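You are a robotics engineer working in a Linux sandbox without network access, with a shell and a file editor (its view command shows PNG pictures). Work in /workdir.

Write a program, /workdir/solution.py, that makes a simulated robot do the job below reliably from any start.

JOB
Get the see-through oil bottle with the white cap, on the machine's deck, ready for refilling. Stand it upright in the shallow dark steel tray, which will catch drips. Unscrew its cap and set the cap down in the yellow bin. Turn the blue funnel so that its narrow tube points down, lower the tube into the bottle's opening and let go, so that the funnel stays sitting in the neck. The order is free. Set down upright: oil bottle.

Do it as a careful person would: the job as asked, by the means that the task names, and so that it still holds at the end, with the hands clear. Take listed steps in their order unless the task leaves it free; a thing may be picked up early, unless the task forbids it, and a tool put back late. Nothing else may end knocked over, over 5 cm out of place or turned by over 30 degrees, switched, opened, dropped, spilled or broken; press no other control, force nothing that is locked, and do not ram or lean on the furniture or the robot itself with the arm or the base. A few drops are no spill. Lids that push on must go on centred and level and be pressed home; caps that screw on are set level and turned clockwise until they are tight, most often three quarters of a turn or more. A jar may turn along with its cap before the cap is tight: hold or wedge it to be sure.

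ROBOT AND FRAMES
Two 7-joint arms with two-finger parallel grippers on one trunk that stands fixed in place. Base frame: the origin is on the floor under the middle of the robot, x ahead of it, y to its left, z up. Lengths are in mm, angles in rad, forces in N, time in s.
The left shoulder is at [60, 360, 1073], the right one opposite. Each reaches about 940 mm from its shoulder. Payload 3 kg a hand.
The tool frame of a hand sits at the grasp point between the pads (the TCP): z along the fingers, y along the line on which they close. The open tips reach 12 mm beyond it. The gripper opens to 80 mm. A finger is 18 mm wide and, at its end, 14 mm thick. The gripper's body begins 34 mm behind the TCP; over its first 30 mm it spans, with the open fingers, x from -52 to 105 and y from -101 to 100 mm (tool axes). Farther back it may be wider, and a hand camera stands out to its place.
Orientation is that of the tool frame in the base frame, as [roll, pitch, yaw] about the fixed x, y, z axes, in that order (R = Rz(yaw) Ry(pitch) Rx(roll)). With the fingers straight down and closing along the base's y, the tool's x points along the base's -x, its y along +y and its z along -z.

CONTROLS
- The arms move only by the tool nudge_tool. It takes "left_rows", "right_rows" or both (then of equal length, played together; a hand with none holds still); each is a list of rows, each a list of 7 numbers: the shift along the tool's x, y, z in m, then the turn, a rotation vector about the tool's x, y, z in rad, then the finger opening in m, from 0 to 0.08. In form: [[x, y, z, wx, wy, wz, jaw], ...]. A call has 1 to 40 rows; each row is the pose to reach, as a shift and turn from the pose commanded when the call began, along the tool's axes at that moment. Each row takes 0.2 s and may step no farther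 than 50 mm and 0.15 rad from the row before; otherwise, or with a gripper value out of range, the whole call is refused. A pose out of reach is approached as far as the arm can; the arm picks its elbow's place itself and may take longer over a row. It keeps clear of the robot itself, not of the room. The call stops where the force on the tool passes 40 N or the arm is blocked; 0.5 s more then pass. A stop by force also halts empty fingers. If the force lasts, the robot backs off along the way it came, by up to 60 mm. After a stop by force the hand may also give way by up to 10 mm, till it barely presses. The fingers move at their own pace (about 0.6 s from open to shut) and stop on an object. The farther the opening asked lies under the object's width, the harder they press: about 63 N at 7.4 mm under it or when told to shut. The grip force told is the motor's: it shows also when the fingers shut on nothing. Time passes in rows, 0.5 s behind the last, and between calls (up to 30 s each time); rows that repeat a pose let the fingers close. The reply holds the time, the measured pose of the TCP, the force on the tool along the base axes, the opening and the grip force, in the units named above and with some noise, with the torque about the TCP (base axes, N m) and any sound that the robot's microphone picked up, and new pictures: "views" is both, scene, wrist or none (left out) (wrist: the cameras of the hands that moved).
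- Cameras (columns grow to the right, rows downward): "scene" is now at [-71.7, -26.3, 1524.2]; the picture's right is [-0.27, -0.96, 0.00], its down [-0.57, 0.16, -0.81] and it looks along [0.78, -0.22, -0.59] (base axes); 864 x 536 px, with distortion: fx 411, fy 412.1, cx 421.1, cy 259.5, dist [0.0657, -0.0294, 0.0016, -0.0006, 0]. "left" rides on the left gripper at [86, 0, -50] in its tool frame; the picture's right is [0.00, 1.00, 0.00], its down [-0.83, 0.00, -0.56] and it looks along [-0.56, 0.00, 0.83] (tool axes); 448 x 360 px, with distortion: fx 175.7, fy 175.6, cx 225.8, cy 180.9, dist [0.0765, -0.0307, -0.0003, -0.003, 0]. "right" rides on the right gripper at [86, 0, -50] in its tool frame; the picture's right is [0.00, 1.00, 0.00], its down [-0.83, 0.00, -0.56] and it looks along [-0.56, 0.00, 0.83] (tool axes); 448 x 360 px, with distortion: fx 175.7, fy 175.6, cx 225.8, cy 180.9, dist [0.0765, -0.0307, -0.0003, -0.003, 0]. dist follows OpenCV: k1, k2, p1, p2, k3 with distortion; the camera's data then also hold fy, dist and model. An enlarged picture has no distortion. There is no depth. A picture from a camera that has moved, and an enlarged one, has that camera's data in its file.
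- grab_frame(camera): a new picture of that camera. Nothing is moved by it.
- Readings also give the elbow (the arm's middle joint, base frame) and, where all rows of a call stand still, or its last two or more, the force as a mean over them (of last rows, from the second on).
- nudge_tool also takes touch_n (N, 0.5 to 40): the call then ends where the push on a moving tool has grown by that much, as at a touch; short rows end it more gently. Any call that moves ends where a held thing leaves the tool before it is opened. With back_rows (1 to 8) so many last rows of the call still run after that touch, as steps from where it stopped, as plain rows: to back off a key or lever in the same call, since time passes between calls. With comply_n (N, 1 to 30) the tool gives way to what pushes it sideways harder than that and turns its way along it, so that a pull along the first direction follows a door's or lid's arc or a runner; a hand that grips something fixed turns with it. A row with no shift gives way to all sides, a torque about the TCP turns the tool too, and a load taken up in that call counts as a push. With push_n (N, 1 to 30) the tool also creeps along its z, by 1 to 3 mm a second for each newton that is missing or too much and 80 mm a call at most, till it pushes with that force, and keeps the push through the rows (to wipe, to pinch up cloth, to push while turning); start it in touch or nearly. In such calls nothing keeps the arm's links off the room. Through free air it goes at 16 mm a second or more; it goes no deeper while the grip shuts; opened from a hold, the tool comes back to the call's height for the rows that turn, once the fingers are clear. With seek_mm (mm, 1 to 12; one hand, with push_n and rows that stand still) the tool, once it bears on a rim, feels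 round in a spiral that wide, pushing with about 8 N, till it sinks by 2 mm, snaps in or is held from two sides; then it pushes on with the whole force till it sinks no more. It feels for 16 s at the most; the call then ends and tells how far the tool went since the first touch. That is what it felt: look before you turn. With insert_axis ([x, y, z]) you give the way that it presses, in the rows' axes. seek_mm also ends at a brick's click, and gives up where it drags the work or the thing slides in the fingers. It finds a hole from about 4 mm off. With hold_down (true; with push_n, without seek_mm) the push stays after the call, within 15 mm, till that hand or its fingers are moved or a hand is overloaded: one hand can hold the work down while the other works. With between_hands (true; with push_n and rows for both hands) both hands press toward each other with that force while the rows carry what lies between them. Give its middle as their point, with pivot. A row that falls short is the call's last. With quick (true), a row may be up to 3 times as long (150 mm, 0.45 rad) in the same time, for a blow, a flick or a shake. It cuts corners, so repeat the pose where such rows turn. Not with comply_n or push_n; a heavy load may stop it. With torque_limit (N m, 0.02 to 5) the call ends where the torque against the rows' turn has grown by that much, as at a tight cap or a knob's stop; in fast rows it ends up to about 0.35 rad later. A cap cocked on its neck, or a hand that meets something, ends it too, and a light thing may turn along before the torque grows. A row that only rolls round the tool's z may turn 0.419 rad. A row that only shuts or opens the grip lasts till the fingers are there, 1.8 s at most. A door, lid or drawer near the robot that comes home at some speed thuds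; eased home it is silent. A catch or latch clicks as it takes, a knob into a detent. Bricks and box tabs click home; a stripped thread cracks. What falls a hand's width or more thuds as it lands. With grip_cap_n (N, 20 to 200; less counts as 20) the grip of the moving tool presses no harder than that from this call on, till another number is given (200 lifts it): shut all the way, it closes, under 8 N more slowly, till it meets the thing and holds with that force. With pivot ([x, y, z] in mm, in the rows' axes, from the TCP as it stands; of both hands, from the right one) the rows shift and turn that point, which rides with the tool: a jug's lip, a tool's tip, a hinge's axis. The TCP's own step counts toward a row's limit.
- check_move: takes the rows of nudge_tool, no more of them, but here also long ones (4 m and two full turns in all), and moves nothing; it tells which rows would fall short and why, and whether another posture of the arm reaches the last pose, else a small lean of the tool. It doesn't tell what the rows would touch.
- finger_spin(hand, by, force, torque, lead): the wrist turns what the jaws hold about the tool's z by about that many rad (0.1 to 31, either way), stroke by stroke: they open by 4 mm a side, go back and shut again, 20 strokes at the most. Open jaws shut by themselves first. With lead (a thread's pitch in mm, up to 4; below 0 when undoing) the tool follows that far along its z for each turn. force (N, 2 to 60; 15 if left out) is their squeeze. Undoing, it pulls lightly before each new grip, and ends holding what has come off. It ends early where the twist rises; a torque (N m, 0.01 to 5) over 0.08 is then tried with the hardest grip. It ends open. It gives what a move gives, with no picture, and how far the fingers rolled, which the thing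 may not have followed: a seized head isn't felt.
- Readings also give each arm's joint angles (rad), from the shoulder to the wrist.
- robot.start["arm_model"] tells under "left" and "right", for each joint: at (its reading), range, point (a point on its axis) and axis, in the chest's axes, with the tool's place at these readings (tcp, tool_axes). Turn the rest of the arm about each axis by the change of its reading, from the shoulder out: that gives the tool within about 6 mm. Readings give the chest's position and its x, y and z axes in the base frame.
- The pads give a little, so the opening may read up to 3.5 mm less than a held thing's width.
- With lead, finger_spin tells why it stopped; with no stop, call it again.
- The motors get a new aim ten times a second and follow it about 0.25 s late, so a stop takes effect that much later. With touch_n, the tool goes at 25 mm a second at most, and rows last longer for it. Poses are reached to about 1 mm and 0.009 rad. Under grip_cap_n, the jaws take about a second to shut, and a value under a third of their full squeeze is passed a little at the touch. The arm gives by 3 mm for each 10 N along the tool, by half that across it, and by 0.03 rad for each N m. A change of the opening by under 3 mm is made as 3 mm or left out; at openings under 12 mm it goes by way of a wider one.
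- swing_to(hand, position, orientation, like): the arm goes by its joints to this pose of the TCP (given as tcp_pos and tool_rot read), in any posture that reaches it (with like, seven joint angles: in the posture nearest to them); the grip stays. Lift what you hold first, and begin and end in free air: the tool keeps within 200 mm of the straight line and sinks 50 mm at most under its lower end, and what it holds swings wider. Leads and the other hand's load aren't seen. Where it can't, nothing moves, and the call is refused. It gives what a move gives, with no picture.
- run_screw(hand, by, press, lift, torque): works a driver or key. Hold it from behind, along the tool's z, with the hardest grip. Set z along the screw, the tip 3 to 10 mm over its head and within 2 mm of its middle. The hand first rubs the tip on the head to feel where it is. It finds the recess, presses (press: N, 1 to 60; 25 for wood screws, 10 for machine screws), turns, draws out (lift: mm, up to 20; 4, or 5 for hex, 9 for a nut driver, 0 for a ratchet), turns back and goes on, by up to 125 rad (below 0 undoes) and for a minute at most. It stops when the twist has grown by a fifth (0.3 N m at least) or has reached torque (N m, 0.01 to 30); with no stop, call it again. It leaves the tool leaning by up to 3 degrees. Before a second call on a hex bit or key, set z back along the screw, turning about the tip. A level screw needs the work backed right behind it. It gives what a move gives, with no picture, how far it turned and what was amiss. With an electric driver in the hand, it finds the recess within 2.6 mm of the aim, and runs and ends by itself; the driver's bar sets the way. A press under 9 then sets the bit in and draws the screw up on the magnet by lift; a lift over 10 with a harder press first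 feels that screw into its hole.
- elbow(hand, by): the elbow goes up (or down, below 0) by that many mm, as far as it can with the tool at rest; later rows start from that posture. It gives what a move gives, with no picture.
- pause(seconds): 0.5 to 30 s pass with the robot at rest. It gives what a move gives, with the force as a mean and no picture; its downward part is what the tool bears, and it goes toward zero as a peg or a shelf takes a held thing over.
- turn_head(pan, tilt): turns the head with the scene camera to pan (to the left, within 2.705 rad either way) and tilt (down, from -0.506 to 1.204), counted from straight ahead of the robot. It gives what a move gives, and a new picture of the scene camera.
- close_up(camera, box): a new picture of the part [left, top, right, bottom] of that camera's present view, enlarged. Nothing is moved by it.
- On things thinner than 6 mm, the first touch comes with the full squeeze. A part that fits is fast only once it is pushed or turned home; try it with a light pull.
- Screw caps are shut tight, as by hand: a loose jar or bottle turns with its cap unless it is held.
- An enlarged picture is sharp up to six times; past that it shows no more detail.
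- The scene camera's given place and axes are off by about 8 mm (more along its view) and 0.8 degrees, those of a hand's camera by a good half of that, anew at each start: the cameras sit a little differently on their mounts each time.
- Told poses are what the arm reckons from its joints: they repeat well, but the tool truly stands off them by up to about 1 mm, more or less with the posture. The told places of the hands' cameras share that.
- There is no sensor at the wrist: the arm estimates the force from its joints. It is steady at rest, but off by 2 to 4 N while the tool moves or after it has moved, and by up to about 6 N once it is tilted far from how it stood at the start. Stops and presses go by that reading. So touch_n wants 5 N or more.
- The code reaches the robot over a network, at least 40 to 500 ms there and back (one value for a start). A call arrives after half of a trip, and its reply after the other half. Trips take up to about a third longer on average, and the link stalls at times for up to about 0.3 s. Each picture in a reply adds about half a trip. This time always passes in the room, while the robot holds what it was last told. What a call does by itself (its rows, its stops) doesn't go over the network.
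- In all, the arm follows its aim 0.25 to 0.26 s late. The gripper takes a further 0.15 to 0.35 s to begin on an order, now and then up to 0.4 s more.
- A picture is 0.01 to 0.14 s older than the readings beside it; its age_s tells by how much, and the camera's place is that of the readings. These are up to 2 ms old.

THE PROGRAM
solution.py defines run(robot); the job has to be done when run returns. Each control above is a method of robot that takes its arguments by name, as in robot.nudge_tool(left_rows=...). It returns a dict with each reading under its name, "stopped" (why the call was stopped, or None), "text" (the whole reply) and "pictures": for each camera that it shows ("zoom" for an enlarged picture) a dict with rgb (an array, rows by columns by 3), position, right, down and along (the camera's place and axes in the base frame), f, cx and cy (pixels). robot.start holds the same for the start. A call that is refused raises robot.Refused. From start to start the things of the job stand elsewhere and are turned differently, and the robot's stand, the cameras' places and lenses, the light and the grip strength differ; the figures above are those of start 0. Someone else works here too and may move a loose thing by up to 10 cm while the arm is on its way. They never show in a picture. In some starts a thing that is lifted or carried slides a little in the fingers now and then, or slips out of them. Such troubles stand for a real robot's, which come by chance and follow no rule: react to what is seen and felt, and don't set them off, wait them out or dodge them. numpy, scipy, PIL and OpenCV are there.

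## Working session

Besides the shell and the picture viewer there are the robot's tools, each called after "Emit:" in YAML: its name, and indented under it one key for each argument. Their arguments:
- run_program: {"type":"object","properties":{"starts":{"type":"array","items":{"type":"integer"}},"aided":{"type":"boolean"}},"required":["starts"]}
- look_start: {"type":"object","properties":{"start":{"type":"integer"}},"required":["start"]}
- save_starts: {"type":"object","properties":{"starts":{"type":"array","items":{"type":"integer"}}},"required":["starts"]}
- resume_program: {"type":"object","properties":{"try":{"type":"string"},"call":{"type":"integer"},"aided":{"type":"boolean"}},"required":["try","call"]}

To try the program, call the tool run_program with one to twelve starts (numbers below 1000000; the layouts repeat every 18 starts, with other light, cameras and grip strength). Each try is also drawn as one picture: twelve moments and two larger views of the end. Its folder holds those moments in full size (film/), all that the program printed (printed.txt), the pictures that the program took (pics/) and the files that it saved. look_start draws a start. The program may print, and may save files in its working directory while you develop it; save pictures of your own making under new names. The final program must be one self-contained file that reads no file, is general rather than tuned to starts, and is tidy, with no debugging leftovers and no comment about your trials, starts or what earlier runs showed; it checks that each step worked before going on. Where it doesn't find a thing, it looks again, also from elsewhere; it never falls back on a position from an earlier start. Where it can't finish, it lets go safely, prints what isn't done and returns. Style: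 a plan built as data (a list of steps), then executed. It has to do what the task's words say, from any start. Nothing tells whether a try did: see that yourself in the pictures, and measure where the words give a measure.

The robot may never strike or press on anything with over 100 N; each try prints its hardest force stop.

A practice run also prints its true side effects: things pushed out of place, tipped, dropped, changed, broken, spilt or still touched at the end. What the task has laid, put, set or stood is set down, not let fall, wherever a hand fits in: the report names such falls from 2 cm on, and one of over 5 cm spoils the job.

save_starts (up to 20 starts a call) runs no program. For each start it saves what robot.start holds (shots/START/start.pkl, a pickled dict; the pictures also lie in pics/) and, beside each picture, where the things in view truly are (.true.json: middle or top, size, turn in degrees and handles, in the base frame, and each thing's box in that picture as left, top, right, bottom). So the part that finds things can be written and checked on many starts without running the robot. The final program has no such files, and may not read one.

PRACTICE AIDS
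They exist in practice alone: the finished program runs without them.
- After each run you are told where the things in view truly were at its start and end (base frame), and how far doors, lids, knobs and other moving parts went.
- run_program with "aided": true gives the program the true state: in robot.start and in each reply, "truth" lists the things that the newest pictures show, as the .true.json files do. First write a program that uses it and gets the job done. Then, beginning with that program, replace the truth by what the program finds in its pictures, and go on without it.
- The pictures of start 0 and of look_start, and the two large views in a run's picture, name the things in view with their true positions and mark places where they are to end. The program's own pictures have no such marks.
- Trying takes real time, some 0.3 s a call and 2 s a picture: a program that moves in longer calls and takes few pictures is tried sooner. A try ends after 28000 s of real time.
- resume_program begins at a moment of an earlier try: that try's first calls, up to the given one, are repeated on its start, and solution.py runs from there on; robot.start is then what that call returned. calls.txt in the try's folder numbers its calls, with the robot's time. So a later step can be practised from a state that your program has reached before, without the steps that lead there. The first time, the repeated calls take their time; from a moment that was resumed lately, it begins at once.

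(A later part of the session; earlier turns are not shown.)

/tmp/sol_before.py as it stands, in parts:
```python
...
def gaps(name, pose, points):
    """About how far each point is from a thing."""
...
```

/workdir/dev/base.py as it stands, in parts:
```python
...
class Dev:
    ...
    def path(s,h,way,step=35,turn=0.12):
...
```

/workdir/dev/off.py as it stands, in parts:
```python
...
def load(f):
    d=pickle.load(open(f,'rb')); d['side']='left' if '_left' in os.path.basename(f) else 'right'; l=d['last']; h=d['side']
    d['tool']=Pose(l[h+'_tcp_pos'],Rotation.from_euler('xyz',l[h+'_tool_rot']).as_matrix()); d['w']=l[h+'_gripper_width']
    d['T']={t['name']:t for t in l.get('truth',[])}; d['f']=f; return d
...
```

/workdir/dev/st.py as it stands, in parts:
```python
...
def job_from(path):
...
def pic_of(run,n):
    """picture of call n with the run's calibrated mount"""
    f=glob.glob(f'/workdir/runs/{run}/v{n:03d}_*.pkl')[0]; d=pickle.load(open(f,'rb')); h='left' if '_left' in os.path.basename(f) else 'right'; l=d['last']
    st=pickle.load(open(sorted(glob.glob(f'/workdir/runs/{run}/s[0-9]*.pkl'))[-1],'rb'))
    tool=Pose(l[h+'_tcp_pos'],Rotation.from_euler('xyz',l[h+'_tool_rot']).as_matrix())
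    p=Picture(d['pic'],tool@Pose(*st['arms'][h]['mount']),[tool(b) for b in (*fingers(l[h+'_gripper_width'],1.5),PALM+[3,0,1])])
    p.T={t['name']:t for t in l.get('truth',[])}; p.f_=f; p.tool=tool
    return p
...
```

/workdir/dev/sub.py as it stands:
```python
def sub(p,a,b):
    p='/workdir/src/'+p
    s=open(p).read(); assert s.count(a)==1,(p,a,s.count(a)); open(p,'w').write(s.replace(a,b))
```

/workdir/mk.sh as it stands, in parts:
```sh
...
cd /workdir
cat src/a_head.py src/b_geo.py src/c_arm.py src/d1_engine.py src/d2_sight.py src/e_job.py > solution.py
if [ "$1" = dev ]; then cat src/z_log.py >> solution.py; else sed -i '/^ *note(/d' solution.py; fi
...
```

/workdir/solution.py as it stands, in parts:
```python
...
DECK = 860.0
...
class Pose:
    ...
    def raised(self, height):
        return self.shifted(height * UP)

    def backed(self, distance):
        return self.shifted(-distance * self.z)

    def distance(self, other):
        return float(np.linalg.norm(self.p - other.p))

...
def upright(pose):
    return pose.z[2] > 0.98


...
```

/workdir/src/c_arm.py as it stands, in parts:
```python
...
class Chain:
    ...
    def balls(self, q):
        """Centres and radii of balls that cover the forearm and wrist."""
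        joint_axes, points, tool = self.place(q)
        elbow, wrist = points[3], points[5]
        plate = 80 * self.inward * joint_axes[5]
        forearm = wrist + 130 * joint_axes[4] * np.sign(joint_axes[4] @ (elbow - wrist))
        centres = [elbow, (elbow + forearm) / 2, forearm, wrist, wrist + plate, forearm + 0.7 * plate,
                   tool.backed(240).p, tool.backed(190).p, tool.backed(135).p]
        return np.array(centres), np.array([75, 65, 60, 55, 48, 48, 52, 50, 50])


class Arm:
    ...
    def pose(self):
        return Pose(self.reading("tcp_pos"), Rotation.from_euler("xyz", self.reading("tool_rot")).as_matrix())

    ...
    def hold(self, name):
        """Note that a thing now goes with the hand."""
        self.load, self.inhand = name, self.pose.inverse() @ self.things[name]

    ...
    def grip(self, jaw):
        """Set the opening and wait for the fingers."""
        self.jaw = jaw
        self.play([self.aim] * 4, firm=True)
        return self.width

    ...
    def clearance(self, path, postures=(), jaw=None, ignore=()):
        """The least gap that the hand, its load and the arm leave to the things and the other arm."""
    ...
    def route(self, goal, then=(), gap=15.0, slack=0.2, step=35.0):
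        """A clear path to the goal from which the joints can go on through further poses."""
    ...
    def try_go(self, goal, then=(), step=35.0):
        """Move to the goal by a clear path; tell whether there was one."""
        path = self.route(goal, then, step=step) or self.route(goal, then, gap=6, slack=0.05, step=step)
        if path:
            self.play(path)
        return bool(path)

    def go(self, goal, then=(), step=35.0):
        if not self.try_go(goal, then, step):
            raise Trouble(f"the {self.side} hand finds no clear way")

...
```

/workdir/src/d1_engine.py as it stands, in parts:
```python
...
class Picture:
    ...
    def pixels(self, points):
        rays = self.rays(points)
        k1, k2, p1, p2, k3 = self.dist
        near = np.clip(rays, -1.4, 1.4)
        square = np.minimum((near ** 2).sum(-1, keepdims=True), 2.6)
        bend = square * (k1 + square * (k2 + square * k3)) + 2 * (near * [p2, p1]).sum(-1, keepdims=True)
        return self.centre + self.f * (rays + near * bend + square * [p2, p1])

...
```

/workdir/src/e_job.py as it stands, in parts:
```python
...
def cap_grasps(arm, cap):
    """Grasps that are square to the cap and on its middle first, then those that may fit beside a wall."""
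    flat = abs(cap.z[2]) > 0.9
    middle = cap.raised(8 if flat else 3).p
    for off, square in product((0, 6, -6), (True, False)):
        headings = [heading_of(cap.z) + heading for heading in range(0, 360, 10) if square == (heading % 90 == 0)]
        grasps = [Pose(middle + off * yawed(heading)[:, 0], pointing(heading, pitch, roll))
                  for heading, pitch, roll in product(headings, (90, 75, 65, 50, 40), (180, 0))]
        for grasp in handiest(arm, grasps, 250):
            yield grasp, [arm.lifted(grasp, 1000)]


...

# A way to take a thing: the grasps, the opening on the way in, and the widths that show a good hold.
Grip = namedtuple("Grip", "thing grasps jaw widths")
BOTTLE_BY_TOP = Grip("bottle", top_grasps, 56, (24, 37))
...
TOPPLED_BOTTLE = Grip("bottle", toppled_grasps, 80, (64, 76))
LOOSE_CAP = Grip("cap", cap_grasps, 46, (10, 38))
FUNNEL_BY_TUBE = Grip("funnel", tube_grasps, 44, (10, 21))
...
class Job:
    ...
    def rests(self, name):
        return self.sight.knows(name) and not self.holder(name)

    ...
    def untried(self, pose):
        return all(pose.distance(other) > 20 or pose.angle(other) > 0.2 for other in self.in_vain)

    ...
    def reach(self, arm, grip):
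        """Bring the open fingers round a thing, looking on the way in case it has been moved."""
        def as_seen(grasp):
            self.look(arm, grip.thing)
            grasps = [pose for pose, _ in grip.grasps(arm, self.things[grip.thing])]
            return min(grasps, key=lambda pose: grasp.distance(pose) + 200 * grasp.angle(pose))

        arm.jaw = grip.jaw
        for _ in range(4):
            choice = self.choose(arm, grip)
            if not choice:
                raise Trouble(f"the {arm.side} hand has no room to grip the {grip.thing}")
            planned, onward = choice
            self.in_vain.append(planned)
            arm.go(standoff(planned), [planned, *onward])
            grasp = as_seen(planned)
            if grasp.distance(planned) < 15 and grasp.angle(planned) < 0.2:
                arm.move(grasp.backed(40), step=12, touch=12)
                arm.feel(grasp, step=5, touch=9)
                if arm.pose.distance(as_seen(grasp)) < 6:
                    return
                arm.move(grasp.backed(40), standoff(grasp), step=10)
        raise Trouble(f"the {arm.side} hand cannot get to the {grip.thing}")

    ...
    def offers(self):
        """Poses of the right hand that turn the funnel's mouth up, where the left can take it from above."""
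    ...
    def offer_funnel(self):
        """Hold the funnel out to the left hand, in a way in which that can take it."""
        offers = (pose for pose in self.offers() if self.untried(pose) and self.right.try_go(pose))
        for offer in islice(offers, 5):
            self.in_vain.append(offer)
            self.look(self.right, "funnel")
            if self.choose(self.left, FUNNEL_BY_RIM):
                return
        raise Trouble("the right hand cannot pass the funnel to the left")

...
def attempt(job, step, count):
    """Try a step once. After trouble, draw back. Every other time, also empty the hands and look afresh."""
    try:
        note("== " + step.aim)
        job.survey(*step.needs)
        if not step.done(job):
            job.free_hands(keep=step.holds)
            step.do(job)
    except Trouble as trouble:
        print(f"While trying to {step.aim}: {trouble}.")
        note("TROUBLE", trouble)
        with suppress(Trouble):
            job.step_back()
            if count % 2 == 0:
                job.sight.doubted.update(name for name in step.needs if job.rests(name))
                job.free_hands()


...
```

```bash
cd /workdir && for r in runs/052*; do echo $r; grep -E "DROPTEST|see cap|TROUBLE" $r/log.txt | cut -c1-150 | head -60 | awk '/funnel has/{exit} {print}'; done
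```

```text
runs/052_start412
DROPTEST in hand, w 32.6
DROPTEST dropped near funnel [ 730.8 -108.9  880. ]
   95 see cap x1 NO q0.18/0.12 n4 [ 928.8 -420.2  872. ] tilt 0.0 yaw 0 err [ 250.8 -328.2    4. ] dtilt -180.0
   95 see cap x1 NO q0.32/0.25 n4 [ 925.8 -415.3  876.8] tilt 90.1 yaw -179 err [ 247.8 -323.3    8.8] dtilt -89.9
   97 see cap x1 NO q0.20/0.18 n4 [ 766.  -485.5  872. ] tilt 0.0 yaw 0 err [  88.  -393.5    4. ] dtilt -180.0
   97 see cap x1 NO q0.40/0.31 n4 [ 835.6 -540.9  876.8] tilt 90.5 yaw -119 err [ 157.6 -448.9    8.8] dtilt -89.5
   103 see cap x3 ok q0.69/0.41 n30 [678.8 -91.9 868. ] tilt 0.0 yaw 0 err [0.8 0.1 0. ] dtilt -180.0
   105 see cap x1 ok q1.00/0.00 n1 [682.1 -91.8 868.1] tilt 0.0 yaw 0 err [4.1 0.2 0.1] dtilt -180.0
   108 see cap x1 NO q0.55/0.51 n6 [676.  -91.9 868.1] tilt 0.0 yaw 0 err [-2.   0.1  0.1] dtilt -180.0
TROUBLE the cap is not to be seen
   115 see cap x1 NO q0.17/0.13 n4 [ 772.2 -488.7  872. ] tilt 0.0 yaw 0 err [  94.2 -396.7    4. ] dtilt -180.0
   115 see cap x1 NO q0.25/0.24 n4 [ 859.5 -515.1  877.1] tilt 90.8 yaw -39 err [ 181.5 -423.1    9.1] dtilt -89.2
   117 see cap x1 NO q0.18/0.17 n3 [ 762.9 -484.4  872. ] tilt 0.0 yaw 0 err [  84.9 -392.4    4. ] dtilt -180.0
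   117 see cap x1 NO q0.43/0.31 n4 [ 834.9 -541.3  876.8] tilt 90.4 yaw -120 err [ 156.9 -449.3    8.8] dtilt -89.6
   123 see cap x3 ok q0.79/0.26 n16 [682.1 -91.8 868.1] tilt 0.0 yaw 0 err [4.1 0.2 0.1] dtilt -180.0
   125 see cap x1 ok q1.06/0.00 n1 [680.7 -91.8 868.1] tilt 0.0 yaw 0 err [2.7 0.2 0.1] dtilt -180.0
   128 see cap x1 ok q0.85/0.39 n6 [680.8 -91.3 868.5] tilt 0.0 yaw 0 err [2.8 0.7 0.5] dtilt -180.0
DROPTEST in hand, w 32.2
DROPTEST dropped near funnel [ 706.  -243.1  880. ]
   141 see cap x1 NO q0.16/0.15 n4 [ 850.  -520.6  872. ] tilt 0.0 yaw 0 err [ 144.  -279.6    4. ] dtilt -180.0
   141 see cap x1 NO q0.30/0.27 n4 [ 927.2 -421.2  877.2] tilt 90.0 yaw 35 err [ 221.2 -180.2    9.2] dtilt -90.0
   143 see cap x1 NO q0.18/0.17 n4 [ 837.3 -537.9  872. ] tilt 0.0 yaw 0 err [ 131.3 -296.9    4. ] dtilt -180.0
   143 see cap x1 NO q0.40/0.30 n4 [ 834.6 -541.9  876.8] tilt 90.5 yaw -119 err [ 128.6 -300.9    8.8] dtilt -89.5
   149 see cap x3 ok q0.79/0.38 n30 [ 705.7 -241.   868. ] tilt 0.0 yaw 0 err [-0.3  0.   0. ] dtilt -180.0
   151 see cap x1 ok q0.99/0.00 n1 [ 708.7 -241.9  868.1] tilt 0.0 yaw 0 err [ 2.7 -0.9  0.1] dtilt -180.0
   154 see cap x1 NO q0.55/0.51 n6 [ 703.7 -240.9  868.1] tilt 0.0 yaw 0 err [-2.3  0.1  0.1] dtilt -180.0
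TROUBLE the cap is not to be seen
   161 see cap x1 NO q0.20/0.16 n5 [ 924.6 -416.9  872. ] tilt 0.0 yaw 0 err [ 218.6 -175.9    4. ] dtilt -180.0
   161 see cap x1 NO q0.32/0.26 n5 [ 926.4 -414.1  877. ] tilt 89.4 yaw 51 err [ 220.4 -173.1    9. ] dtilt -90.6
   163 see cap x1 NO q0.19/0.18 n5 [ 764.3 -486.1  872. ] tilt 0.0 yaw 0 err [  58.3 -245.1    4. ] dtilt -180.0
   163 see cap x1 NO q0.45/0.30 n4 [ 834.1 -541.9  876.9] tilt 90.6 yaw -118 err [ 128.1 -300.9    8.9] dtilt -89.4
   169 see cap x3 ok q0.89/0.28 n16 [ 708.7 -241.9  868.1] tilt 0.0 yaw 0 err [ 2.7 -0.9  0.1] dtilt -180.0
   171 see cap x1 ok q1.06/0.00 n1 [ 707.8 -240.2  868.1] tilt 0.0 yaw 0 err [1.8 0.8 0.1] dtilt -180.0
   174 see cap x1 ok q0.98/0.00 n1 [ 707.  -240.2  868.3] tilt 0.0 yaw 0 err [1.  0.8 0.3] dtilt -180.0
DROPTEST in hand, w 32.6
DROPTEST dropped near funnel [ 861.4 -117.8  880. ]
   187 see cap x1 NO q0.17/0.16 n4 [ 773.1 -490.   872. ] tilt 0.0 yaw 0 err [ -79.9 -371.     4. ] dtilt -180.0
   187 see cap x1 NO q0.26/0.25 n4 [ 859.8 -514.9  877. ] tilt 90.7 yaw -39 err [   6.8 -395.9    9. ] dtilt -89.3
   189 see cap x1 NO q0.19/0.14 n4 [ 763.7 -485.5  872. ] tilt 0.0 yaw 0 err [ -89.3 -366.5    4. ] dtilt -180.0
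   189 see cap x1 NO q0.45/0.30 n5 [ 834.1 -541.5  876.9] tilt 90.6 yaw -119 err [ -18.9 -422.5    8.9] dtilt -89.4
   195 see cap x3 NO q0.59/0.36 n30 [ 853.9 -119.4  868. ] tilt 0.0 yaw 0 err [ 0.9 -0.4  0. ] dtilt -180.0
   197 see cap x3 ok q0.65/0.36 n30 [ 854.5 -119.4  868. ] tilt 0.0 yaw 0 err [ 1.5 -0.4  0. ] dtilt -180.0
   199 see cap x1 ok q1.06/0.00 n1 [ 855.3 -118.9  868.1] tilt 0.0 yaw 0 err [2.3 0.1 0.1] dtilt -180.0
   202 see cap x1 ok q1.00/0.00 n1 [ 854.5 -118.2  868.2] tilt 0.0 yaw 0 err [1.5 0.8 0.2] dtilt -180.0
DROPTEST in hand, w 32.6
DROPTEST dropped near bin [ 740.8 -576.3  880. ]
   215 see cap x1 NO q0.21/0.20 n4 [ 924.8 -418.8  872. ] tilt 0.0 yaw 0 err [182.8 155.2  -5. ] dtilt -90.0
   215 see cap x1 NO q0.35/0.27 n4 [ 926.7 -415.6  877. ] tilt 90.1 yaw -117 err [184.7 158.4  -0. ] dtilt 0.1
   217 see cap x1 NO q0.25/0.18 n4 [ 835.9 -539.6  872. ] tilt 0.0 yaw 0 err [93.9 34.4 -5. ] dtilt -90.0
   217 see cap x1 NO q0.40/0.30 n4 [ 834.3 -542.6  876.9] tilt 90.4 yaw -120 err [92.3 31.4 -0.1] dtilt 0.4
   223 see cap x3 ok q0.67/0.31 n30 [ 742.2 -573.   880.1] tilt 91.4 yaw -134 err [0.2 1.  3.1] dtilt 1.4
   225 see cap x1 ok q1.06/0.00 n1 [ 743.3 -572.7  878.2] tilt 88.7 yaw 48 err [1.3 1.3 1.2] dtilt -1.3
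   228 see cap x1 ok q1.12/0.00 n1 [ 743.5 -573.   878.2] tilt 87.4 yaw 36 err [1.5 1.  1.2] dtilt -2.6
DROPTEST in hand, w 32.6
DROPTEST dropped near funnel [740.4 -77.4 880. ]
   241 see cap x1 NO q0.17/0.16 n4 [ 928.3 -412.   872. ] tilt 0.0 yaw 0 err [ 153.3 -337.     3. ] dtilt -5.0
   241 see cap x1 NO q0.31/0.25 n5 [ 926.  -414.6  876.8] tilt 90.1 yaw -130 err [ 151.  -339.6    7.8] dtilt 85.1
   243 see cap x1 NO q0.19/0.17 n4 [ 763.5 -484.2  872. ] tilt 0.0 yaw 0 err [ -11.5 -409.2    3. ] dtilt -5.0
   243 see cap x1 NO q0.44/0.26 n4 [ 835.2 -541.2  876.8] tilt 90.6 yaw -118 err [  60.2 -466.2    7.8] dtilt 85.6
   249 see cap x3 ok q0.70/0.37 n30 [776.3 -76.  868.1] tilt 0.0 yaw 0 err [ 1.3 -1.  -0.9] dtilt -5.0
runs/052_start413
DROPTEST in hand, w 32.5
DROPTEST dropped near funnel [ 783.9 -207.   880. ]
   89 see cap x1 NO q0.22/0.19 n5 [ 863.3 -628.9  872. ] tilt 0.0 yaw 0 err [  95.3 -413.9    4. ] dtilt 0.0
   89 see cap x1 NO q0.39/0.25 n5 [ 867.4 -628.2  876.8] tilt 89.5 yaw 7 err [  99.4 -413.2    8.8] dtilt 89.5
   91 see cap x1 NO q0.22/0.19 n5 [ 854.2 -483.3  872. ] tilt 0.0 yaw 0 err [  86.2 -268.3    4. ] dtilt 0.0
   91 see cap x1 NO q0.40/0.38 n5 [ 869.1 -629.5  877. ] tilt 89.8 yaw 3 err [ 101.1 -414.5    9. ] dtilt 89.8
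   97 see cap x3 ok q0.83/0.36 n15 [ 769.9 -215.5  868. ] tilt 0.0 yaw 0 err [ 1.9 -0.5  0. ] dtilt 0.0
   99 see cap x1 ok q0.95/0.30 n6 [ 769.3 -214.4  868. ] tilt 0.0 yaw 0 err [1.3 0.6 0. ] dtilt 0.0
   102 see cap x1 ok q0.63/0.57 n6 [ 765.6 -215.   868.3] tilt 0.0 yaw 0 err [-2.4  0.   0.3] dtilt 0.0
DROPTEST in hand, w 32.2
DROPTEST no place
   114 see cap x1 ok q0.88/0.16 n3 [ 785.  -613.8  872. ] tilt 0.0 yaw 0 err [ 0.   0.2 -0. ] dtilt 0.0
runs/052_start414
DROPTEST in hand, w 32.3
DROPTEST dropped near funnel [ 812.4 -122.   880. ]
   95 see cap x1 NO q0.27/0.18 n4 [ 868.6 -582.   872. ] tilt 0.0 yaw 0 err [  81.6 -451.     4. ] dtilt 0.0
   95 see cap x1 NO q0.44/0.28 n4 [ 872.9 -584.   877.1] tilt 90.0 yaw -153 err [  85.9 -453.     9.1] dtilt 90.0
   97 see cap x1 NO q0.25/0.19 n4 [ 872.8 -585.7  872. ] tilt 0.0 yaw 0 err [  85.8 -454.7    4. ] dtilt 0.0
   97 see cap x1 NO q0.40/0.34 n3 [ 866.5 -586.9  876.9] tilt 90.6 yaw -117 err [  79.5 -455.9    8.9] dtilt 90.6
   103 see cap x3 ok q0.82/0.33 n15 [ 788.8 -132.6  868. ] tilt 0.0 yaw 0 err [ 1.8 -1.6  0. ] dtilt 0.0
   105 see cap x1 ok q0.89/0.41 n6 [ 788.9 -131.2  868. ] tilt 0.0 yaw 0 err [ 1.9 -0.2  0. ] dtilt 0.0
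   108 see cap x1 NO q0.59/0.46 n6 [ 786.2 -131.6  867.9] tilt 0.0 yaw 0 err [-0.8 -0.6 -0.1] dtilt 0.0
TROUBLE the cap is not to be seen
   115 see cap x1 NO q0.23/0.21 n4 [ 868.7 -582.1  872. ] tilt 0.0 yaw 0 err [  81.7 -451.1    4. ] dtilt 0.0
   115 see cap x1 NO q0.39/0.26 n4 [ 873.2 -583.6  877. ] tilt 90.2 yaw -27 err [  86.2 -452.6    9. ] dtilt 90.2
   117 see cap x1 NO q0.20/0.18 n3 [ 789.5 -531.5  872. ] tilt 0.0 yaw 0 err [   2.5 -400.5    4. ] dtilt 0.0
   117 see cap x1 NO q0.40/0.26 n3 [ 866.6 -587.1  876.9] tilt 90.6 yaw -121 err [  79.6 -456.1    8.9] dtilt 90.6
   123 see cap x3 ok q0.98/0.00 n1 [ 788.9 -131.2  868. ] tilt 0.0 yaw 0 err [ 1.9 -0.2  0. ] dtilt 0.0
   125 see cap x1 ok q1.02/0.00 n1 [ 787.9 -131.3  868. ] tilt 0.0 yaw 0 err [ 0.9 -0.3 -0. ] dtilt 0.0
   128 see cap x1 ok q0.97/0.00 n1 [ 789.6 -130.6  868. ] tilt 0.0 yaw 0 err [ 2.6  0.4 -0. ] dtilt 0.0
DROPTEST in hand, w 32.4
DROPTEST dropped near funnel [ 833.5 -158.8  880. ]
   141 see cap x1 NO q0.23/0.18 n4 [ 868.8 -581.5  872. ] tilt 0.0 yaw 0 err [  52.8 -405.5    4. ] dtilt 0.0
   141 see cap x1 NO q0.39/0.26 n4 [ 873.  -583.5  877. ] tilt 89.9 yaw 135 err [  57.  -407.5    9. ] dtilt 89.9
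   143 see cap x1 NO q0.21/0.20 n4 [ 787.3 -530.7  872. ] tilt 0.0 yaw 0 err [ -28.7 -354.7    4. ] dtilt 0.0
   143 see cap x1 NO q0.40/0.32 n3 [ 866.4 -586.9  876.9] tilt 90.4 yaw -117 err [  50.4 -410.9    8.9] dtilt 90.4
   149 see cap x3 ok q0.82/0.35 n15 [ 816.7 -176.7  868. ] tilt 0.0 yaw 0 err [ 0.7 -0.7  0. ] dtilt 0.0
   151 see cap x1 ok q0.80/0.32 n6 [ 819.4 -175.6  868.1] tilt 0.0 yaw 0 err [3.4 0.4 0.1] dtilt 0.0
   154 see cap x1 NO q0.52/0.37 n6 [ 872.5 -292.2  867.9] tilt 0.0 yaw 0 err [  56.5 -116.2   -0.1] dtilt 0.0
TROUBLE the cap is not to be seen
   161 see cap x1 NO q0.22/0.18 n4 [ 797.7 -536.1  872. ] tilt 0.0 yaw 0 err [ -18.3 -360.1    4. ] dtilt 0.0
   161 see cap x1 NO q0.37/0.26 n4 [ 873.8 -584.   877. ] tilt 89.9 yaw 120 err [  57.8 -408.     9. ] dtilt 89.9
   163 see cap x1 NO q0.24/0.23 n4 [ 872.3 -585.6  872. ] tilt 0.0 yaw 0 err [  56.3 -409.6    4. ] dtilt 0.0
   163 see cap x1 NO q0.37/0.30 n3 [ 868.2 -587.3  876.7] tilt 89.7 yaw 87 err [  52.2 -411.3    8.7] dtilt 89.7
   169 see cap x3 ok q0.97/0.00 n1 [ 817.1 -177.   868. ] tilt 0.0 yaw 0 err [ 1.1 -1.   0. ] dtilt 0.0
   171 see cap x1 ok q1.06/0.00 n1 [ 816.5 -175.3  868. ] tilt 0.0 yaw 0 err [ 0.5  0.7 -0. ] dtilt 0.0
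   174 see cap x1 ok q0.82/0.51 n6 [ 817.2 -174.8  868.3] tilt 0.0 yaw 0 err [1.2 1.2 0.3] dtilt 0.0
DROPTEST in hand, w 32.2
DROPTEST no place
   186 see cap x1 NO q0.45/0.20 n5 [ 853.2 -405.5  872. ] tilt 0.0 yaw 0 err [ 1.2 -0.5 -9. ] dtilt -90.0
   186 see cap x1 ok q0.88/0.38 n4 [ 851.7 -404.8  878.6] tilt 91.8 yaw -70 err [-0.3  0.2 -2.4] dtilt 1.8
runs/052_start415
DROPTEST in hand, w 32.3
DROPTEST dropped near tray [742.  -58.8 880. ]
   89 see cap x1 NO q0.19/0.17 n5 [ 937.7 -499.5  872. ] tilt 0.0 yaw 0 err [ 240.7 -408.5    4. ] dtilt -180.0
   89 see cap x1 NO q0.37/0.34 n5 [ 936.7 -493.   877.1] tilt 90.0 yaw -47 err [ 239.7 -402.     9.1] dtilt -90.0
   91 see cap x1 NO q0.24/0.20 n5 [ 937.7 -497.2  872. ] tilt 0.0 yaw 0 err [ 240.7 -406.2    4. ] dtilt -180.0
   91 see cap x1 NO q0.42/0.34 n5 [ 805.8 -577.2  876.9] tilt 90.3 yaw -136 err [ 108.8 -486.2    8.9] dtilt -89.7
   97 see cap x3 ok q0.76/0.37 n30 [698.7 -90.  868.1] tilt 0.0 yaw 0 err [1.7 1.  0.1] dtilt -180.0
   99 see cap x1 ok q0.97/0.00 n1 [698.7 -90.  868.1] tilt 0.0 yaw 0 err [1.7 1.  0.1] dtilt -180.0
   102 see cap x1 ok q0.90/0.39 n6 [698.8 -89.7 868.8] tilt 0.0 yaw 0 err [1.8 1.3 0.8] dtilt -180.0
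DROPTEST in hand, w 32.3
DROPTEST dropped near tray [817.4 -88.4 880. ]
   115 see cap x1 NO q0.20/0.19 n4 [ 848.1 -549.7  872. ] tilt 0.0 yaw 0 err [  32.1 -446.7    4. ] dtilt -180.0
   115 see cap x1 NO q0.41/0.26 n4 [ 936.1 -498.9  877. ] tilt 90.0 yaw -46 err [ 120.1 -395.9    9. ] dtilt -90.0
   117 see cap x1 NO q0.25/0.22 n5 [ 935.8 -495.7  872. ] tilt 0.0 yaw 0 err [ 119.8 -392.7    4. ] dtilt -180.0
   117 see cap x1 NO q0.40/0.39 n4 [ 804.7 -577.4  876.9] tilt 90.1 yaw -145 err [ -11.3 -474.4    8.9] dtilt -89.9
   123 see cap x3 ok q0.80/0.38 n15 [ 819.5 -103.3  868. ] tilt 0.0 yaw 0 err [ 3.5 -0.3  0. ] dtilt -180.0
   125 see cap x1 ok q1.06/0.00 n1 [ 818.2 -102.2  868.1] tilt 0.0 yaw 0 err [2.2 0.8 0.1] dtilt -180.0
   128 see cap x1 ok q1.05/0.00 n1 [ 818.3 -102.6  868.7] tilt 0.0 yaw 0 err [2.3 0.4 0.7] dtilt -180.0
DROPTEST in hand, w 32.3
DROPTEST dropped near tray [842.8 -58.3 880. ]
   141 see cap x1 NO q0.17/0.17 n4 [ 937.4 -500.2  872. ] tilt 0.0 yaw 0 err [  97.4 -441.2    4. ] dtilt -180.0
   141 see cap x1 NO q0.35/0.26 n4 [ 935.6 -499.   877. ] tilt 89.9 yaw 153 err [  95.6 -440.     9. ] dtilt -90.1
   143 see cap x1 NO q0.22/0.17 n5 [ 939.2 -497.   872. ] tilt 0.0 yaw 0 err [  99.2 -438.     4. ] dtilt -180.0
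   143 see cap x1 NO q0.40/0.37 n5 [ 812.5 -578.7  876.8] tilt 90.3 yaw -64 err [ -27.5 -519.7    8.8] dtilt -89.7
   149 see cap x3 ok q0.70/0.35 n30 [844.8 -59.  868.1] tilt 0.0 yaw 0 err [4.8 0.  0.1] dtilt -180.0
   151 see cap x1 ok q1.06/0.00 n1 [840.5 -58.7 868. ] tilt 0.0 yaw 0 err [0.5 0.3 0. ] dtilt -180.0
   154 see cap x1 ok q1.10/0.00 n1 [840.5 -60.4 868.7] tilt 0.0 yaw 0 err [ 0.5 -1.4  0.7] dtilt -180.0
DROPTEST in hand, w 32.3
DROPTEST dropped near tray [834.4 -87.4 880. ]
   167 see cap x1 NO q0.17/0.17 n4 [ 882.3 -414.7  872. ] tilt 0.0 yaw 0 err [  14.3 -333.7    4. ] dtilt -180.0
   167 see cap x1 NO q0.36/0.27 n4 [ 936.9 -493.7  877.1] tilt 89.9 yaw 68 err [  68.9 -412.7    9.1] dtilt -90.1
   169 see cap x1 NO q0.24/0.20 n5 [ 935.9 -495.7  872. ] tilt 0.0 yaw 0 err [  67.9 -414.7    4. ] dtilt -180.0
   169 see cap x1 NO q0.41/0.39 n5 [ 939.3 -492.9  876.9] tilt 89.7 yaw 37 err [  71.3 -411.9    8.9] dtilt -90.3
   175 see cap x3 ok q0.70/0.57 n30 [873.9 -82.5 868. ] tilt 0.0 yaw 0 err [ 5.9 -1.5  0. ] dtilt -180.0 BAD
   177 see cap x1 ok q0.86/0.38 n6 [869.4 -77.7 868.1] tilt 0.0 yaw 0 err [1.4 3.3 0.1] dtilt -180.0
   180 see cap x1 ok q0.72/0.38 n6 [872.1 -74.7 868.6] tilt 0.0 yaw 0 err [4.1 6.3 0.6] dtilt -180.0 BAD
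DROPTEST in hand, w 32.3
DROPTEST dropped near bin [ 743.2 -402.   880. ]
   193 see cap x1 NO q0.20/0.18 n4 [ 935.3 -494.9  872. ] tilt 0.0 yaw 0 err [ 197.3 -102.9    4. ] dtilt -180.0
   193 see cap x1 NO q0.36/0.22 n4 [ 937.6 -492.9  877.2] tilt 89.9 yaw 39 err [ 199.6 -100.9    9.2] dtilt -90.1
   195 see cap x1 NO q0.24/0.21 n4 [ 810.3 -577.5  872. ] tilt 0.0 yaw 0 err [  72.3 -185.5    4. ] dtilt -180.0
   195 see cap x1 NO q0.44/0.34 n4 [ 805.  -576.8  876.9] tilt 90.3 yaw -131 err [  67.  -184.8    8.9] dtilt -89.7
   201 see cap x3 ok q0.90/0.33 n15 [ 739.1 -393.9  868. ] tilt 0.0 yaw 0 err [ 1.1 -1.9  0. ] dtilt -180.0
   203 see cap x1 ok q1.06/0.00 n1 [ 738.4 -392.4  868.1] tilt 0.0 yaw 0 err [ 0.4 -0.4  0.1] dtilt -180.0
   206 see cap x1 ok q1.02/0.00 n1 [ 738.4 -392.1  868.3] tilt 0.0 yaw 0 err [ 0.4 -0.1  0.3] dtilt -180.0
   218 see cap x1 ok q0.88/0.16 n5 [ 870.5 -444.6  872. ] tilt 0.0 yaw 0 err [0.5 0.4 0. ] dtilt -180.0
runs/052_start416
DROPTEST in hand, w 32.5
DROPTEST dropped near tray [778.   19.7 880. ]
   95 see cap x1 NO q0.19/0.18 n5 [ 818.7 -435.2  872. ] tilt 0.0 yaw 0 err [  30.7 -467.2   -5. ] dtilt -90.0
   95 see cap x1 NO q0.37/0.33 n5 [ 917.7 -534.7  877.1] tilt 89.1 yaw 1 err [ 129.7 -566.7    0.1] dtilt -0.9
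   97 see cap x1 NO q0.21/0.21 n5 [ 905.6 -427.6  872. ] tilt 0.0 yaw 0 err [ 117.6 -459.6   -5. ] dtilt -90.0
   97 see cap x1 NO q0.40/0.36 n5 [ 921.  -536.1  877. ] tilt 89.8 yaw -26 err [ 133.  -568.1   -0. ] dtilt -0.2
   103 see cap x3 ok q0.73/0.53 n30 [788.3  30.6 878.8] tilt 92.9 yaw -112 err [ 0.3 -1.4  1.8] dtilt 2.9
TROUBLE the left hand has no room to grip the cap
TROUBLE the left hand has no room to grip the cap
TROUBLE the left hand has no room to grip the cap
TROUBLE the left hand has no room to grip the cap
   182 see cap x1 ok q1.06/0.00 n1 [788.   29.5 879.3] tilt 89.6 yaw 36 err [-0.  -2.5  2.3] dtilt -0.4
   185 see cap x1 ok q1.07/0.00 n1 [788.5  29.9 878.7] tilt 94.8 yaw -92 err [ 0.5 -2.1  1.7] dtilt 4.8
DROPTEST in hand, w 33.3
DROPTEST no place
   197 see cap x1 ok q0.88/0.18 n3 [ 889.3 -456.5  872. ] tilt 0.0 yaw 0 err [1.3 0.5 0. ] dtilt -180.0
runs/052_start417
DROPTEST in hand, w 32.3
DROPTEST dropped near funnel [ 775.2 -199.5  880. ]
   89 see cap x1 NO q0.28/0.19 n5 [ 727.5 -437.7  872. ] tilt 0.0 yaw 0 err [ -33.5 -191.7    4. ] dtilt -180.0
   89 see cap x1 NO q0.29/0.29 n5 [ 729.6 -434.   877.2] tilt 89.9 yaw 55 err [ -31.4 -188.     9.2] dtilt -90.1
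   91 see cap x1 NO q0.23/0.22 n5 [ 727.3 -437.5  872. ] tilt 0.0 yaw 0 err [ -33.7 -191.5    4. ] dtilt -180.0
   91 see cap x1 NO q0.40/0.32 n5 [ 757.7 -598.   876.9] tilt 90.6 yaw -38 err [  -3.3 -352.     8.9] dtilt -89.4
   97 see cap x3 ok q0.85/0.36 n15 [ 761.9 -248.9  868.1] tilt 0.0 yaw 0 err [ 0.9 -2.9  0.1] dtilt -180.0
   99 see cap x1 ok q1.06/0.00 n1 [ 762.4 -246.2  868.1] tilt 0.0 yaw 0 err [ 1.4 -0.2  0.1] dtilt -180.0
   102 see cap x1 ok q0.74/0.49 n6 [ 765.1 -245.8  868.3] tilt 0.0 yaw 0 err [4.1 0.2 0.3] dtilt -180.0
DROPTEST in hand, w 32.3
DROPTEST dropped near funnel [ 843.9 -164.6  880. ]
   115 see cap x1 NO q0.25/0.22 n5 [ 724.7 -436.9  872. ] tilt 0.0 yaw 0 err [-116.3 -274.9    4. ] dtilt -180.0
   115 see cap x1 NO q0.34/0.30 n5 [ 730.7 -435.8  876.9] tilt 89.5 yaw 53 err [-110.3 -273.8    8.9] dtilt -90.5
   117 see cap x1 NO q0.23/0.23 n5 [ 819.8 -506.3  872. ] tilt 0.0 yaw 0 err [ -21.2 -344.3    4. ] dtilt -180.0
   117 see cap x1 NO q0.35/0.34 n5 [ 757.9 -597.5  876.9] tilt 90.5 yaw -38 err [ -83.1 -435.5    8.9] dtilt -89.5
   123 see cap x3 ok q0.86/0.34 n15 [ 843.5 -165.3  868.1] tilt 0.0 yaw 0 err [ 2.5 -3.3  0.1] dtilt -180.0
   125 see cap x1 ok q1.06/0.00 n1 [ 842.4 -162.7  868.1] tilt 0.0 yaw 0 err [ 1.4 -0.7  0.1] dtilt -180.0
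   128 see cap x1 ok q1.05/0.00 n1 [ 842.6 -162.8  868.4] tilt 0.0 yaw 0 err [ 1.6 -0.8  0.4] dtilt -180.0
DROPTEST in hand, w 32.3
DROPTEST dropped near funnel [ 724.1 -195.1  880. ]
   141 see cap x1 NO q0.23/0.18 n5 [ 725.7 -437.6  872. ] tilt 0.0 yaw 0 err [   5.7 -242.6    4. ] dtilt -180.0
   141 see cap x1 NO q0.33/0.27 n5 [ 730.6 -435.5  876.9] tilt 89.8 yaw 37 err [  10.6 -240.5    8.9] dtilt -90.2
   143 see cap x1 NO q0.26/0.18 n5 [ 725.9 -435.3  872. ] tilt 0.0 yaw 0 err [   5.9 -240.3    4. ] dtilt -180.0
   143 see cap x1 NO q0.39/0.33 n5 [ 758.1 -598.1  877. ] tilt 90.4 yaw -38 err [  38.1 -403.1    9. ] dtilt -89.6
   149 see cap x3 ok q0.87/0.36 n15 [ 720.3 -196.3  868.1] tilt 0.0 yaw 0 err [ 0.3 -1.3  0.1] dtilt -180.0
   151 see cap x1 ok q1.00/0.00 n1 [ 722.7 -195.5  868.1] tilt 0.0 yaw 0 err [ 2.7 -0.5  0.1] dtilt -180.0
   154 see cap x1 ok q0.72/0.65 n6 [ 718.3 -195.2  868.3] tilt 0.0 yaw 0 err [-1.7 -0.2  0.3] dtilt -180.0
DROPTEST in hand, w 32.3
DROPTEST dropped near funnel [757.9 -37.1 880. ]
   167 see cap x1 NO q0.20/0.15 n5 [ 730.  -441.1  872. ] tilt 0.0 yaw 0 err [  -4.  -399.1   -5. ] dtilt -90.0
   167 see cap x1 NO q0.29/0.29 n5 [ 731.3 -436.7  877. ] tilt 89.4 yaw 58 err [  -2.7 -394.7   -0. ] dtilt -0.6
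   169 see cap x1 NO q0.23/0.20 n5 [ 752.5 -598.8  872. ] tilt 0.0 yaw 0 err [  18.5 -556.8   -5. ] dtilt -90.0
   169 see cap x1 NO q0.35/0.32 n5 [ 757.3 -598.3  876.9] tilt 90.2 yaw -18 err [  23.3 -556.3   -0.1] dtilt 0.2
   175 see cap x3 ok q0.65/0.40 n30 [734.  -42.6 878.5] tilt 92.7 yaw -173 err [-0.  -0.6  1.5] dtilt 2.7
   177 see cap x1 ok q1.01/0.00 n1 [734.2 -42.9 879.4] tilt 93.3 yaw -172 err [ 0.2 -0.9  2.4] dtilt 3.3
   180 see cap x1 ok q0.78/0.60 n6 [733.8 -43.1 878. ] tilt 90.3 yaw -167 err [-0.2 -1.1  1. ] dtilt 0.3
DROPTEST in hand, w 15.3
DROPTEST dropped near funnel [ 830.2 -141.4  880. ]
   193 see cap x1 NO q0.21/0.18 n5 [ 727.1 -439.1  872. ] tilt 0.0 yaw 0 err [-109.9 -335.1    4. ] dtilt 0.0
   193 see cap x1 NO q0.28/0.26 n5 [ 749.9 -597.   876.8] tilt 90.5 yaw -130 err [ -87.1 -493.     8.8] dtilt 90.5
   195 see cap x1 NO q0.27/0.26 n5 [ 727.  -436.5  872. ] tilt 0.0 yaw 0 err [-110.  -332.5    4. ] dtilt 0.0
   195 see cap x1 NO q0.34/0.31 n4 [ 758.  -597.4  876.9] tilt 90.3 yaw -39 err [ -79.  -493.4    8.9] dtilt 90.3
   201 see cap x3 ok q0.73/0.37 n30 [ 837.3 -106.4  873.1] tilt 89.7 yaw -18 err [ 0.3 -2.4  5.1] dtilt 89.7
   203 see cap x1 ok q0.67/0.38 n6 [ 836.7 -106.3  870.7] tilt 88.4 yaw -25 err [-0.3 -2.3  2.7] dtilt 88.4
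   206 see cap x1 NO q0.42/0.42 n6 [837.2 -26.8 878.4] tilt 89.6 yaw 77 err [ 0.2 77.2 10.4] dtilt 89.6
TROUBLE the cap is not to be seen
   213 see cap x1 NO q0.20/0.19 n5 [ 726.2 -438.3  872. ] tilt 0.0 yaw 0 err [-110.8 -334.3    4. ] dtilt 0.0
   213 see cap x1 NO q0.25/0.25 n5 [ 780.3 -563.6  877.1] tilt 90.7 yaw -37 err [ -56.7 -459.6    9.1] dtilt 90.7
   215 see cap x1 NO q0.19/0.17 n4 [ 740.7 -446.7  872. ] tilt 0.0 yaw 0 err [ -96.3 -342.7    4. ] dtilt 0.0
   215 see cap x1 NO q0.38/0.36 n4 [ 823.2 -502.7  876.7] tilt 90.1 yaw -138 err [ -13.8 -398.7    8.7] dtilt 90.1
   221 see cap x3 ok q0.95/0.00 n1 [ 839.2 -106.9  871.3] tilt 88.6 yaw -22 err [ 2.2 -2.9  3.3] dtilt 88.6
TROUBLE the left hand has no room to grip the cap
TROUBLE the left hand has no room to grip the cap
TROUBLE the left hand has no room to grip the cap
TROUBLE the left hand has no room to grip the cap
TROUBLE the left hand has no room to grip the cap
TROUBLE the left hand has no room to grip the cap
TROUBLE the left hand has no room to grip the cap
```

```bash
cd /workdir && cat > /tmp/v.py <<'E'
import sys; sys.path.insert(0,'/workdir/dev')
from st import *
from PIL import Image
ims=[]
for run,n in (('052_start412',108),('052_start414',108),('052_start414',154),('052_start417',203),('052_start417',206),('052_start415',180)):
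    p=pic_of(run,n); d=pickle.load(open(p.f_,'rb')); im=cv2.resize(d['pic']['rgb'],None,fx=3,fy=3,interpolation=cv2.INTER_CUBIC)
    c=np.array(p.T['lube oil bottle cap']['centre']); u=p.pixels(c[None])[0]*3
    edge=cv2.Canny((cv2.resize(p.clear,None,fx=3,fy=3)*255).astype(np.uint8),50,100)>0; im[edge]=(255,0,0)
    x,y=int(np.clip(u[0]-300,0,im.shape[1]-600)),int(np.clip(u[1]-250,0,im.shape[0]-500)); ims.append(im[y:y+500,x:x+600])
Image.fromarray(np.vstack([np.hstack(ims[:3]),np.hstack(ims[3:])])).save('/tmp/a.png')
E
python3 -B /tmp/v.py; cat > /tmp/w.py <<'E'
import sys; sys.path.insert(0,'/workdir/dev')
from st import *
print(sorted(glob.glob('/workdir/runs/052_start412/s[0-9]*.pkl'))[-22:])
job=job_from('/workdir/runs/052_start412/s322.pkl'); r=job.right
print({k:v.p for k,v in job.things.items()}); print(r.pose.p,r.pose.R.round(2),r.joints)
c,s=r.chain.balls(r.joints)
for ci,si in zip(c,s): print(ci,si,{k:round(float(gaps(k,v,ci[None])[0]-si)) for k,v in job.things.items()})
print(r.clearance([r.pose],[r.joints]))
E
python3 -B /tmp/w.py; ls runs/052_start412/film
```

```text
['/workdir/runs/052_start412/s239.pkl', '/workdir/runs/052_start412/s265.pkl', '/workdir/runs/052_start412/s274.pkl', '/workdir/runs/052_start412/s281.pkl', '/workdir/runs/052_start412/s292.pkl', '/workdir/runs/052_start412/s301.pkl', '/workdir/runs/052_start412/s307.pkl', '/workdir/runs/052_start412/s322.pkl', '/workdir/runs/052_start412/s325.pkl', '/workdir/runs/052_start412/s326.pkl', '/workdir/runs/052_start412/s343.pkl', '/workdir/runs/052_start412/s349.pkl', '/workdir/runs/052_start412/s353.pkl', '/workdir/runs/052_start412/s362.pkl', '/workdir/runs/052_start412/s365.pkl', '/workdir/runs/052_start412/s383.pkl', '/workdir/runs/052_start412/s393.pkl', '/workdir/runs/052_start412/s408.pkl',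 '/workdir/runs/052_start412/s414.pkl', '/workdir/runs/052_start412/s418.pkl', '/workdir/runs/052_start412/s439.pkl', '/workdir/runs/052_start412/s458.pkl']
{'machine': array([ 962.3, -279.8,  860. ]), 'tray': array([803.1, 181.7, 860. ]), 'bin': array([ 837.2, -445.6,  860.1]), 'bottle': array([724.2, 140.6, 864.4]), 'cap': array([ 807.1, -477.2,  872. ]), 'funnel': array([ 762.1, -118.6, 1181.6])}
[ 723.3 -185.3 1136.1] [[-0.4  0.9  0.1]
 [-0.9 -0.4 -0.3]
 [-0.2 -0.2  0.9]] [ 0.7  1.  -0.4  1.5 -2.2  2.3  1.3]
[ 311.4 -186.3 1188. ] 75 {'machine': 253, 'tray': 389, 'bin': 469, 'bottle': 375, 'cap': 490, 'funnel': 269}
[ 420.7 -152.4 1119.2] 65 {'machine': 194, 'tray': 270, 'bin': 389, 'bottle': 284, 'cap': 414, 'funnel': 183}
[ 530.  -118.5 1050.4] 60 {'machine': 130, 'tray': 170, 'bin': 307, 'bottle': 201, 'cap': 348, 'funnel': 117}
[ 616.8 -106.1  954.4] 55 {'machine': 39, 'tray': 122, 'bin': 238, 'bottle': 143, 'cap': 293, 'funnel': 125}
[ 601.4 -180.9  930.7] 48 {'machine': 23, 'tray': 196, 'bin': 214, 'bottle': 214, 'cap': 249, 'funnel': 144}
[ 519.2 -170.9 1033.8] 48 {'machine': 126, 'tray': 215, 'bin': 294, 'bottle': 257, 'cap': 328, 'funnel': 134}
[ 699.4 -108.9  909.7] 52 {'machine': -2, 'tray': 126, 'bin': 172, 'bottle': 131, 'cap': 261, 'funnel': 142}
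[ 704.4 -124.8  956.8] 50 {'machine': 47, 'tray': 152, 'bin': 161, 'bottle': 146, 'cap': 257, 'funnel': 102}
[ 709.8 -142.3 1008.7] 50 {'machine': 99, 'tray': 188, 'bin': 152, 'bottle': 171, 'cap': 260, 'funnel': 56}
5.700384885368635
00_0s.png
01_67s.png
02_91s.png
03_130s.png
04_161s.png
05_228s.png
06_313s.png
07_470s.png
08_624s.png
09_905s.png
10_1061s.png
11_1209s.png
```

View /tmp/a.png

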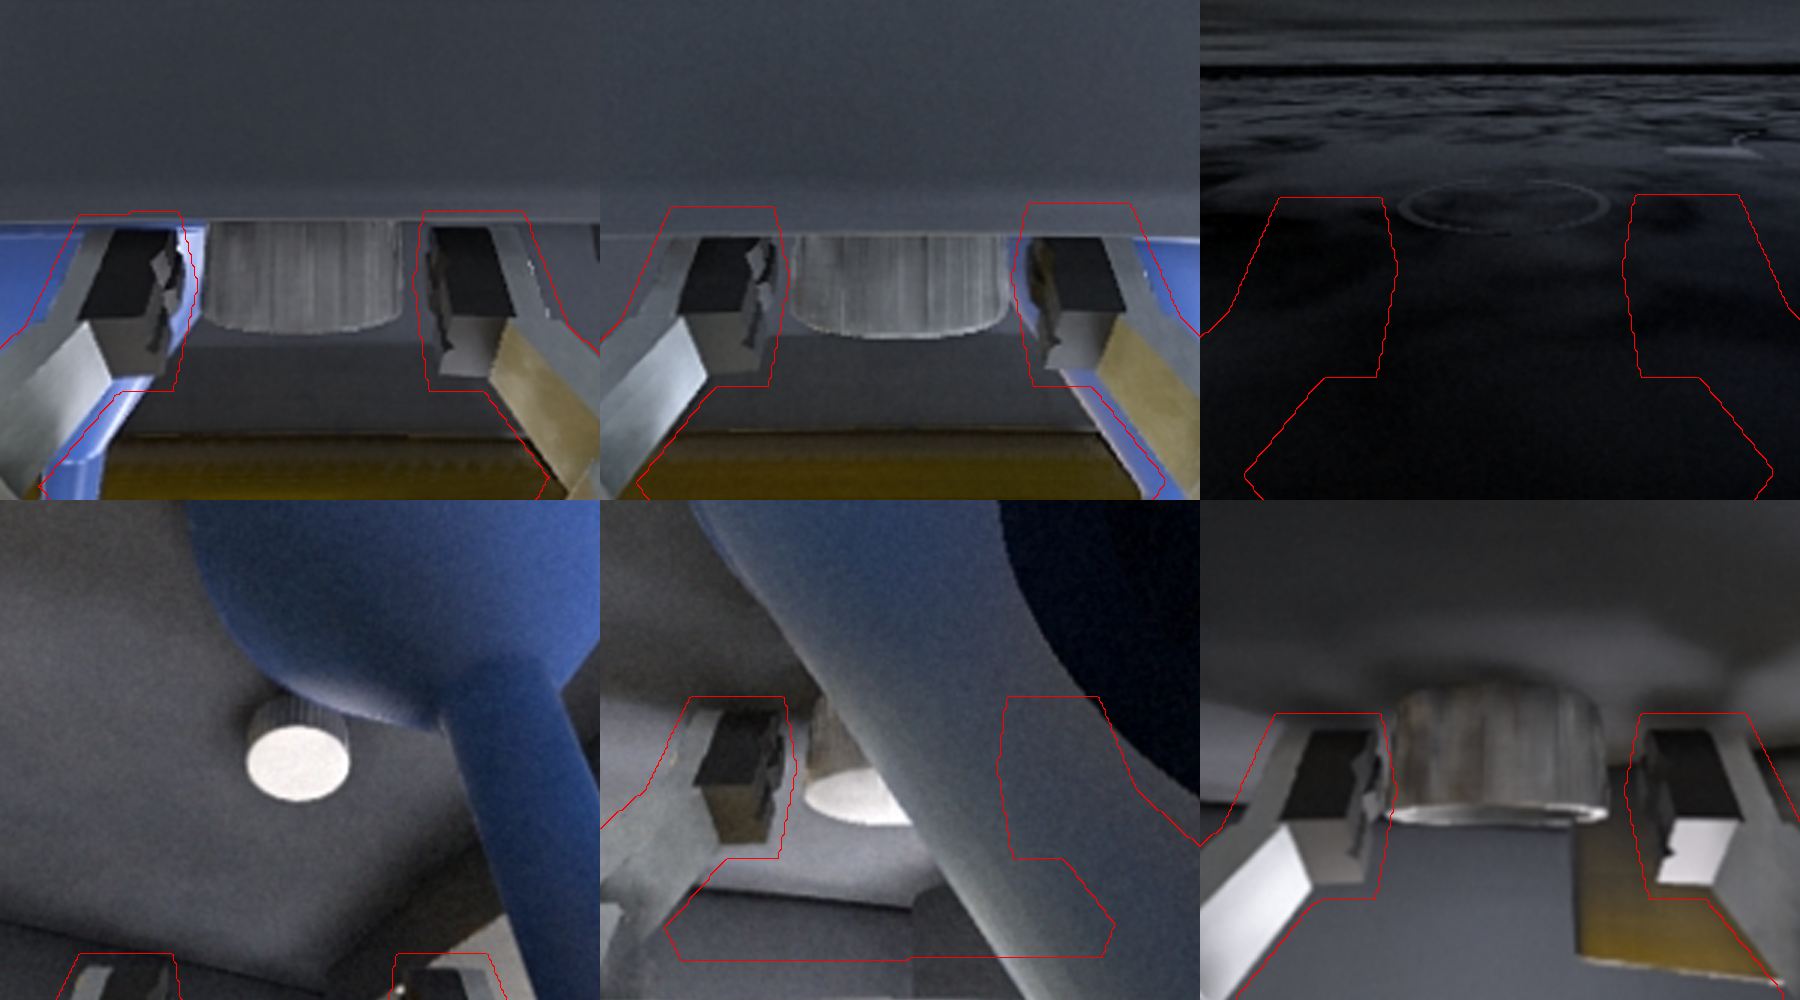

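```bash
cd /workdir && python3 - <<'E'
import sys; sys.path.insert(0,'dev')
from sub import sub
sub('c_arm.py','''tool.backed(240).p, tool.backed(190).p, tool.backed(135).p]
        return np.array(centres), np.array([75, 65, 60, 55, 48, 48, 52, 50, 50])''','''tool.backed(248).p, tool.backed(190).p, tool.backed(135).p]
        return np.array(centres), np.array([75, 65, 60, 55, 48, 48, 60, 50, 50])''')
sub('e_job.py','''    flat = abs(cap.z[2]) > 0.9
    middle = cap.raised(8 if flat else 3).p
''','''    middle = cap.raised(max(9 if upright(cap) else 3, DECK + 17 - cap.p[2])).p
''')
sub('e_job.py','''                if arm.pose.distance(as_seen(grasp)) < 6:
''','''                if not grip.last_look or arm.pose.distance(as_seen(grasp)) < 6:
''')
sub('e_job.py','''# A way to take a thing: the grasps, the opening on the way in, and the widths that show a good hold.
Grip = namedtuple("Grip", "thing grasps jaw widths")''','''# A way to take a thing: the grasps, the opening on the way in, the widths that show a good hold,
# and whether the camera is to confirm that the thing is between the fingers before they shut.
Grip = namedtuple("Grip", "thing grasps jaw widths last_look", defaults=[True])''')
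sub('e_job.py','46, (10, 38))','46, (10, 38), last_look=False)')
sub('e_job.py','''        offers = (pose for pose in self.offers() if self.untried(pose) and self.right.try_go(pose))
        for offer in islice(offers, 5):
            self.in_vain.append(offer)
''','''        offers = (pose for pose in self.offers() if self.untried(pose) and self.right.route(pose, gap=6, slack=0.05))
        for offer in islice(offers, 5):
            self.in_vain.append(offer)
            self.right.go(offer)
''')
sub('e_job.py','''name for name in step.needs if job.rests(name))''','''name for name in step.needs + step.holds if job.rests(name))''')
E
grep -n "^def handiest" -A4 src/e_job.py; ./mk.sh dev && cat dev/z_drop.py >> solution.py && python3 -B -c "import solution"
```

```text
4:def handiest(arm, grasps, count):
5-    handy = Pose([0, 0, 0], pointing(arm.heading_to(grasps[0].p), 45))
6-    return sorted(grasps, key=lambda grasp: handy.angle(grasp) + max(0.0, grasp.z[2]))[:count]
7-
8-
1571 solution.py
```

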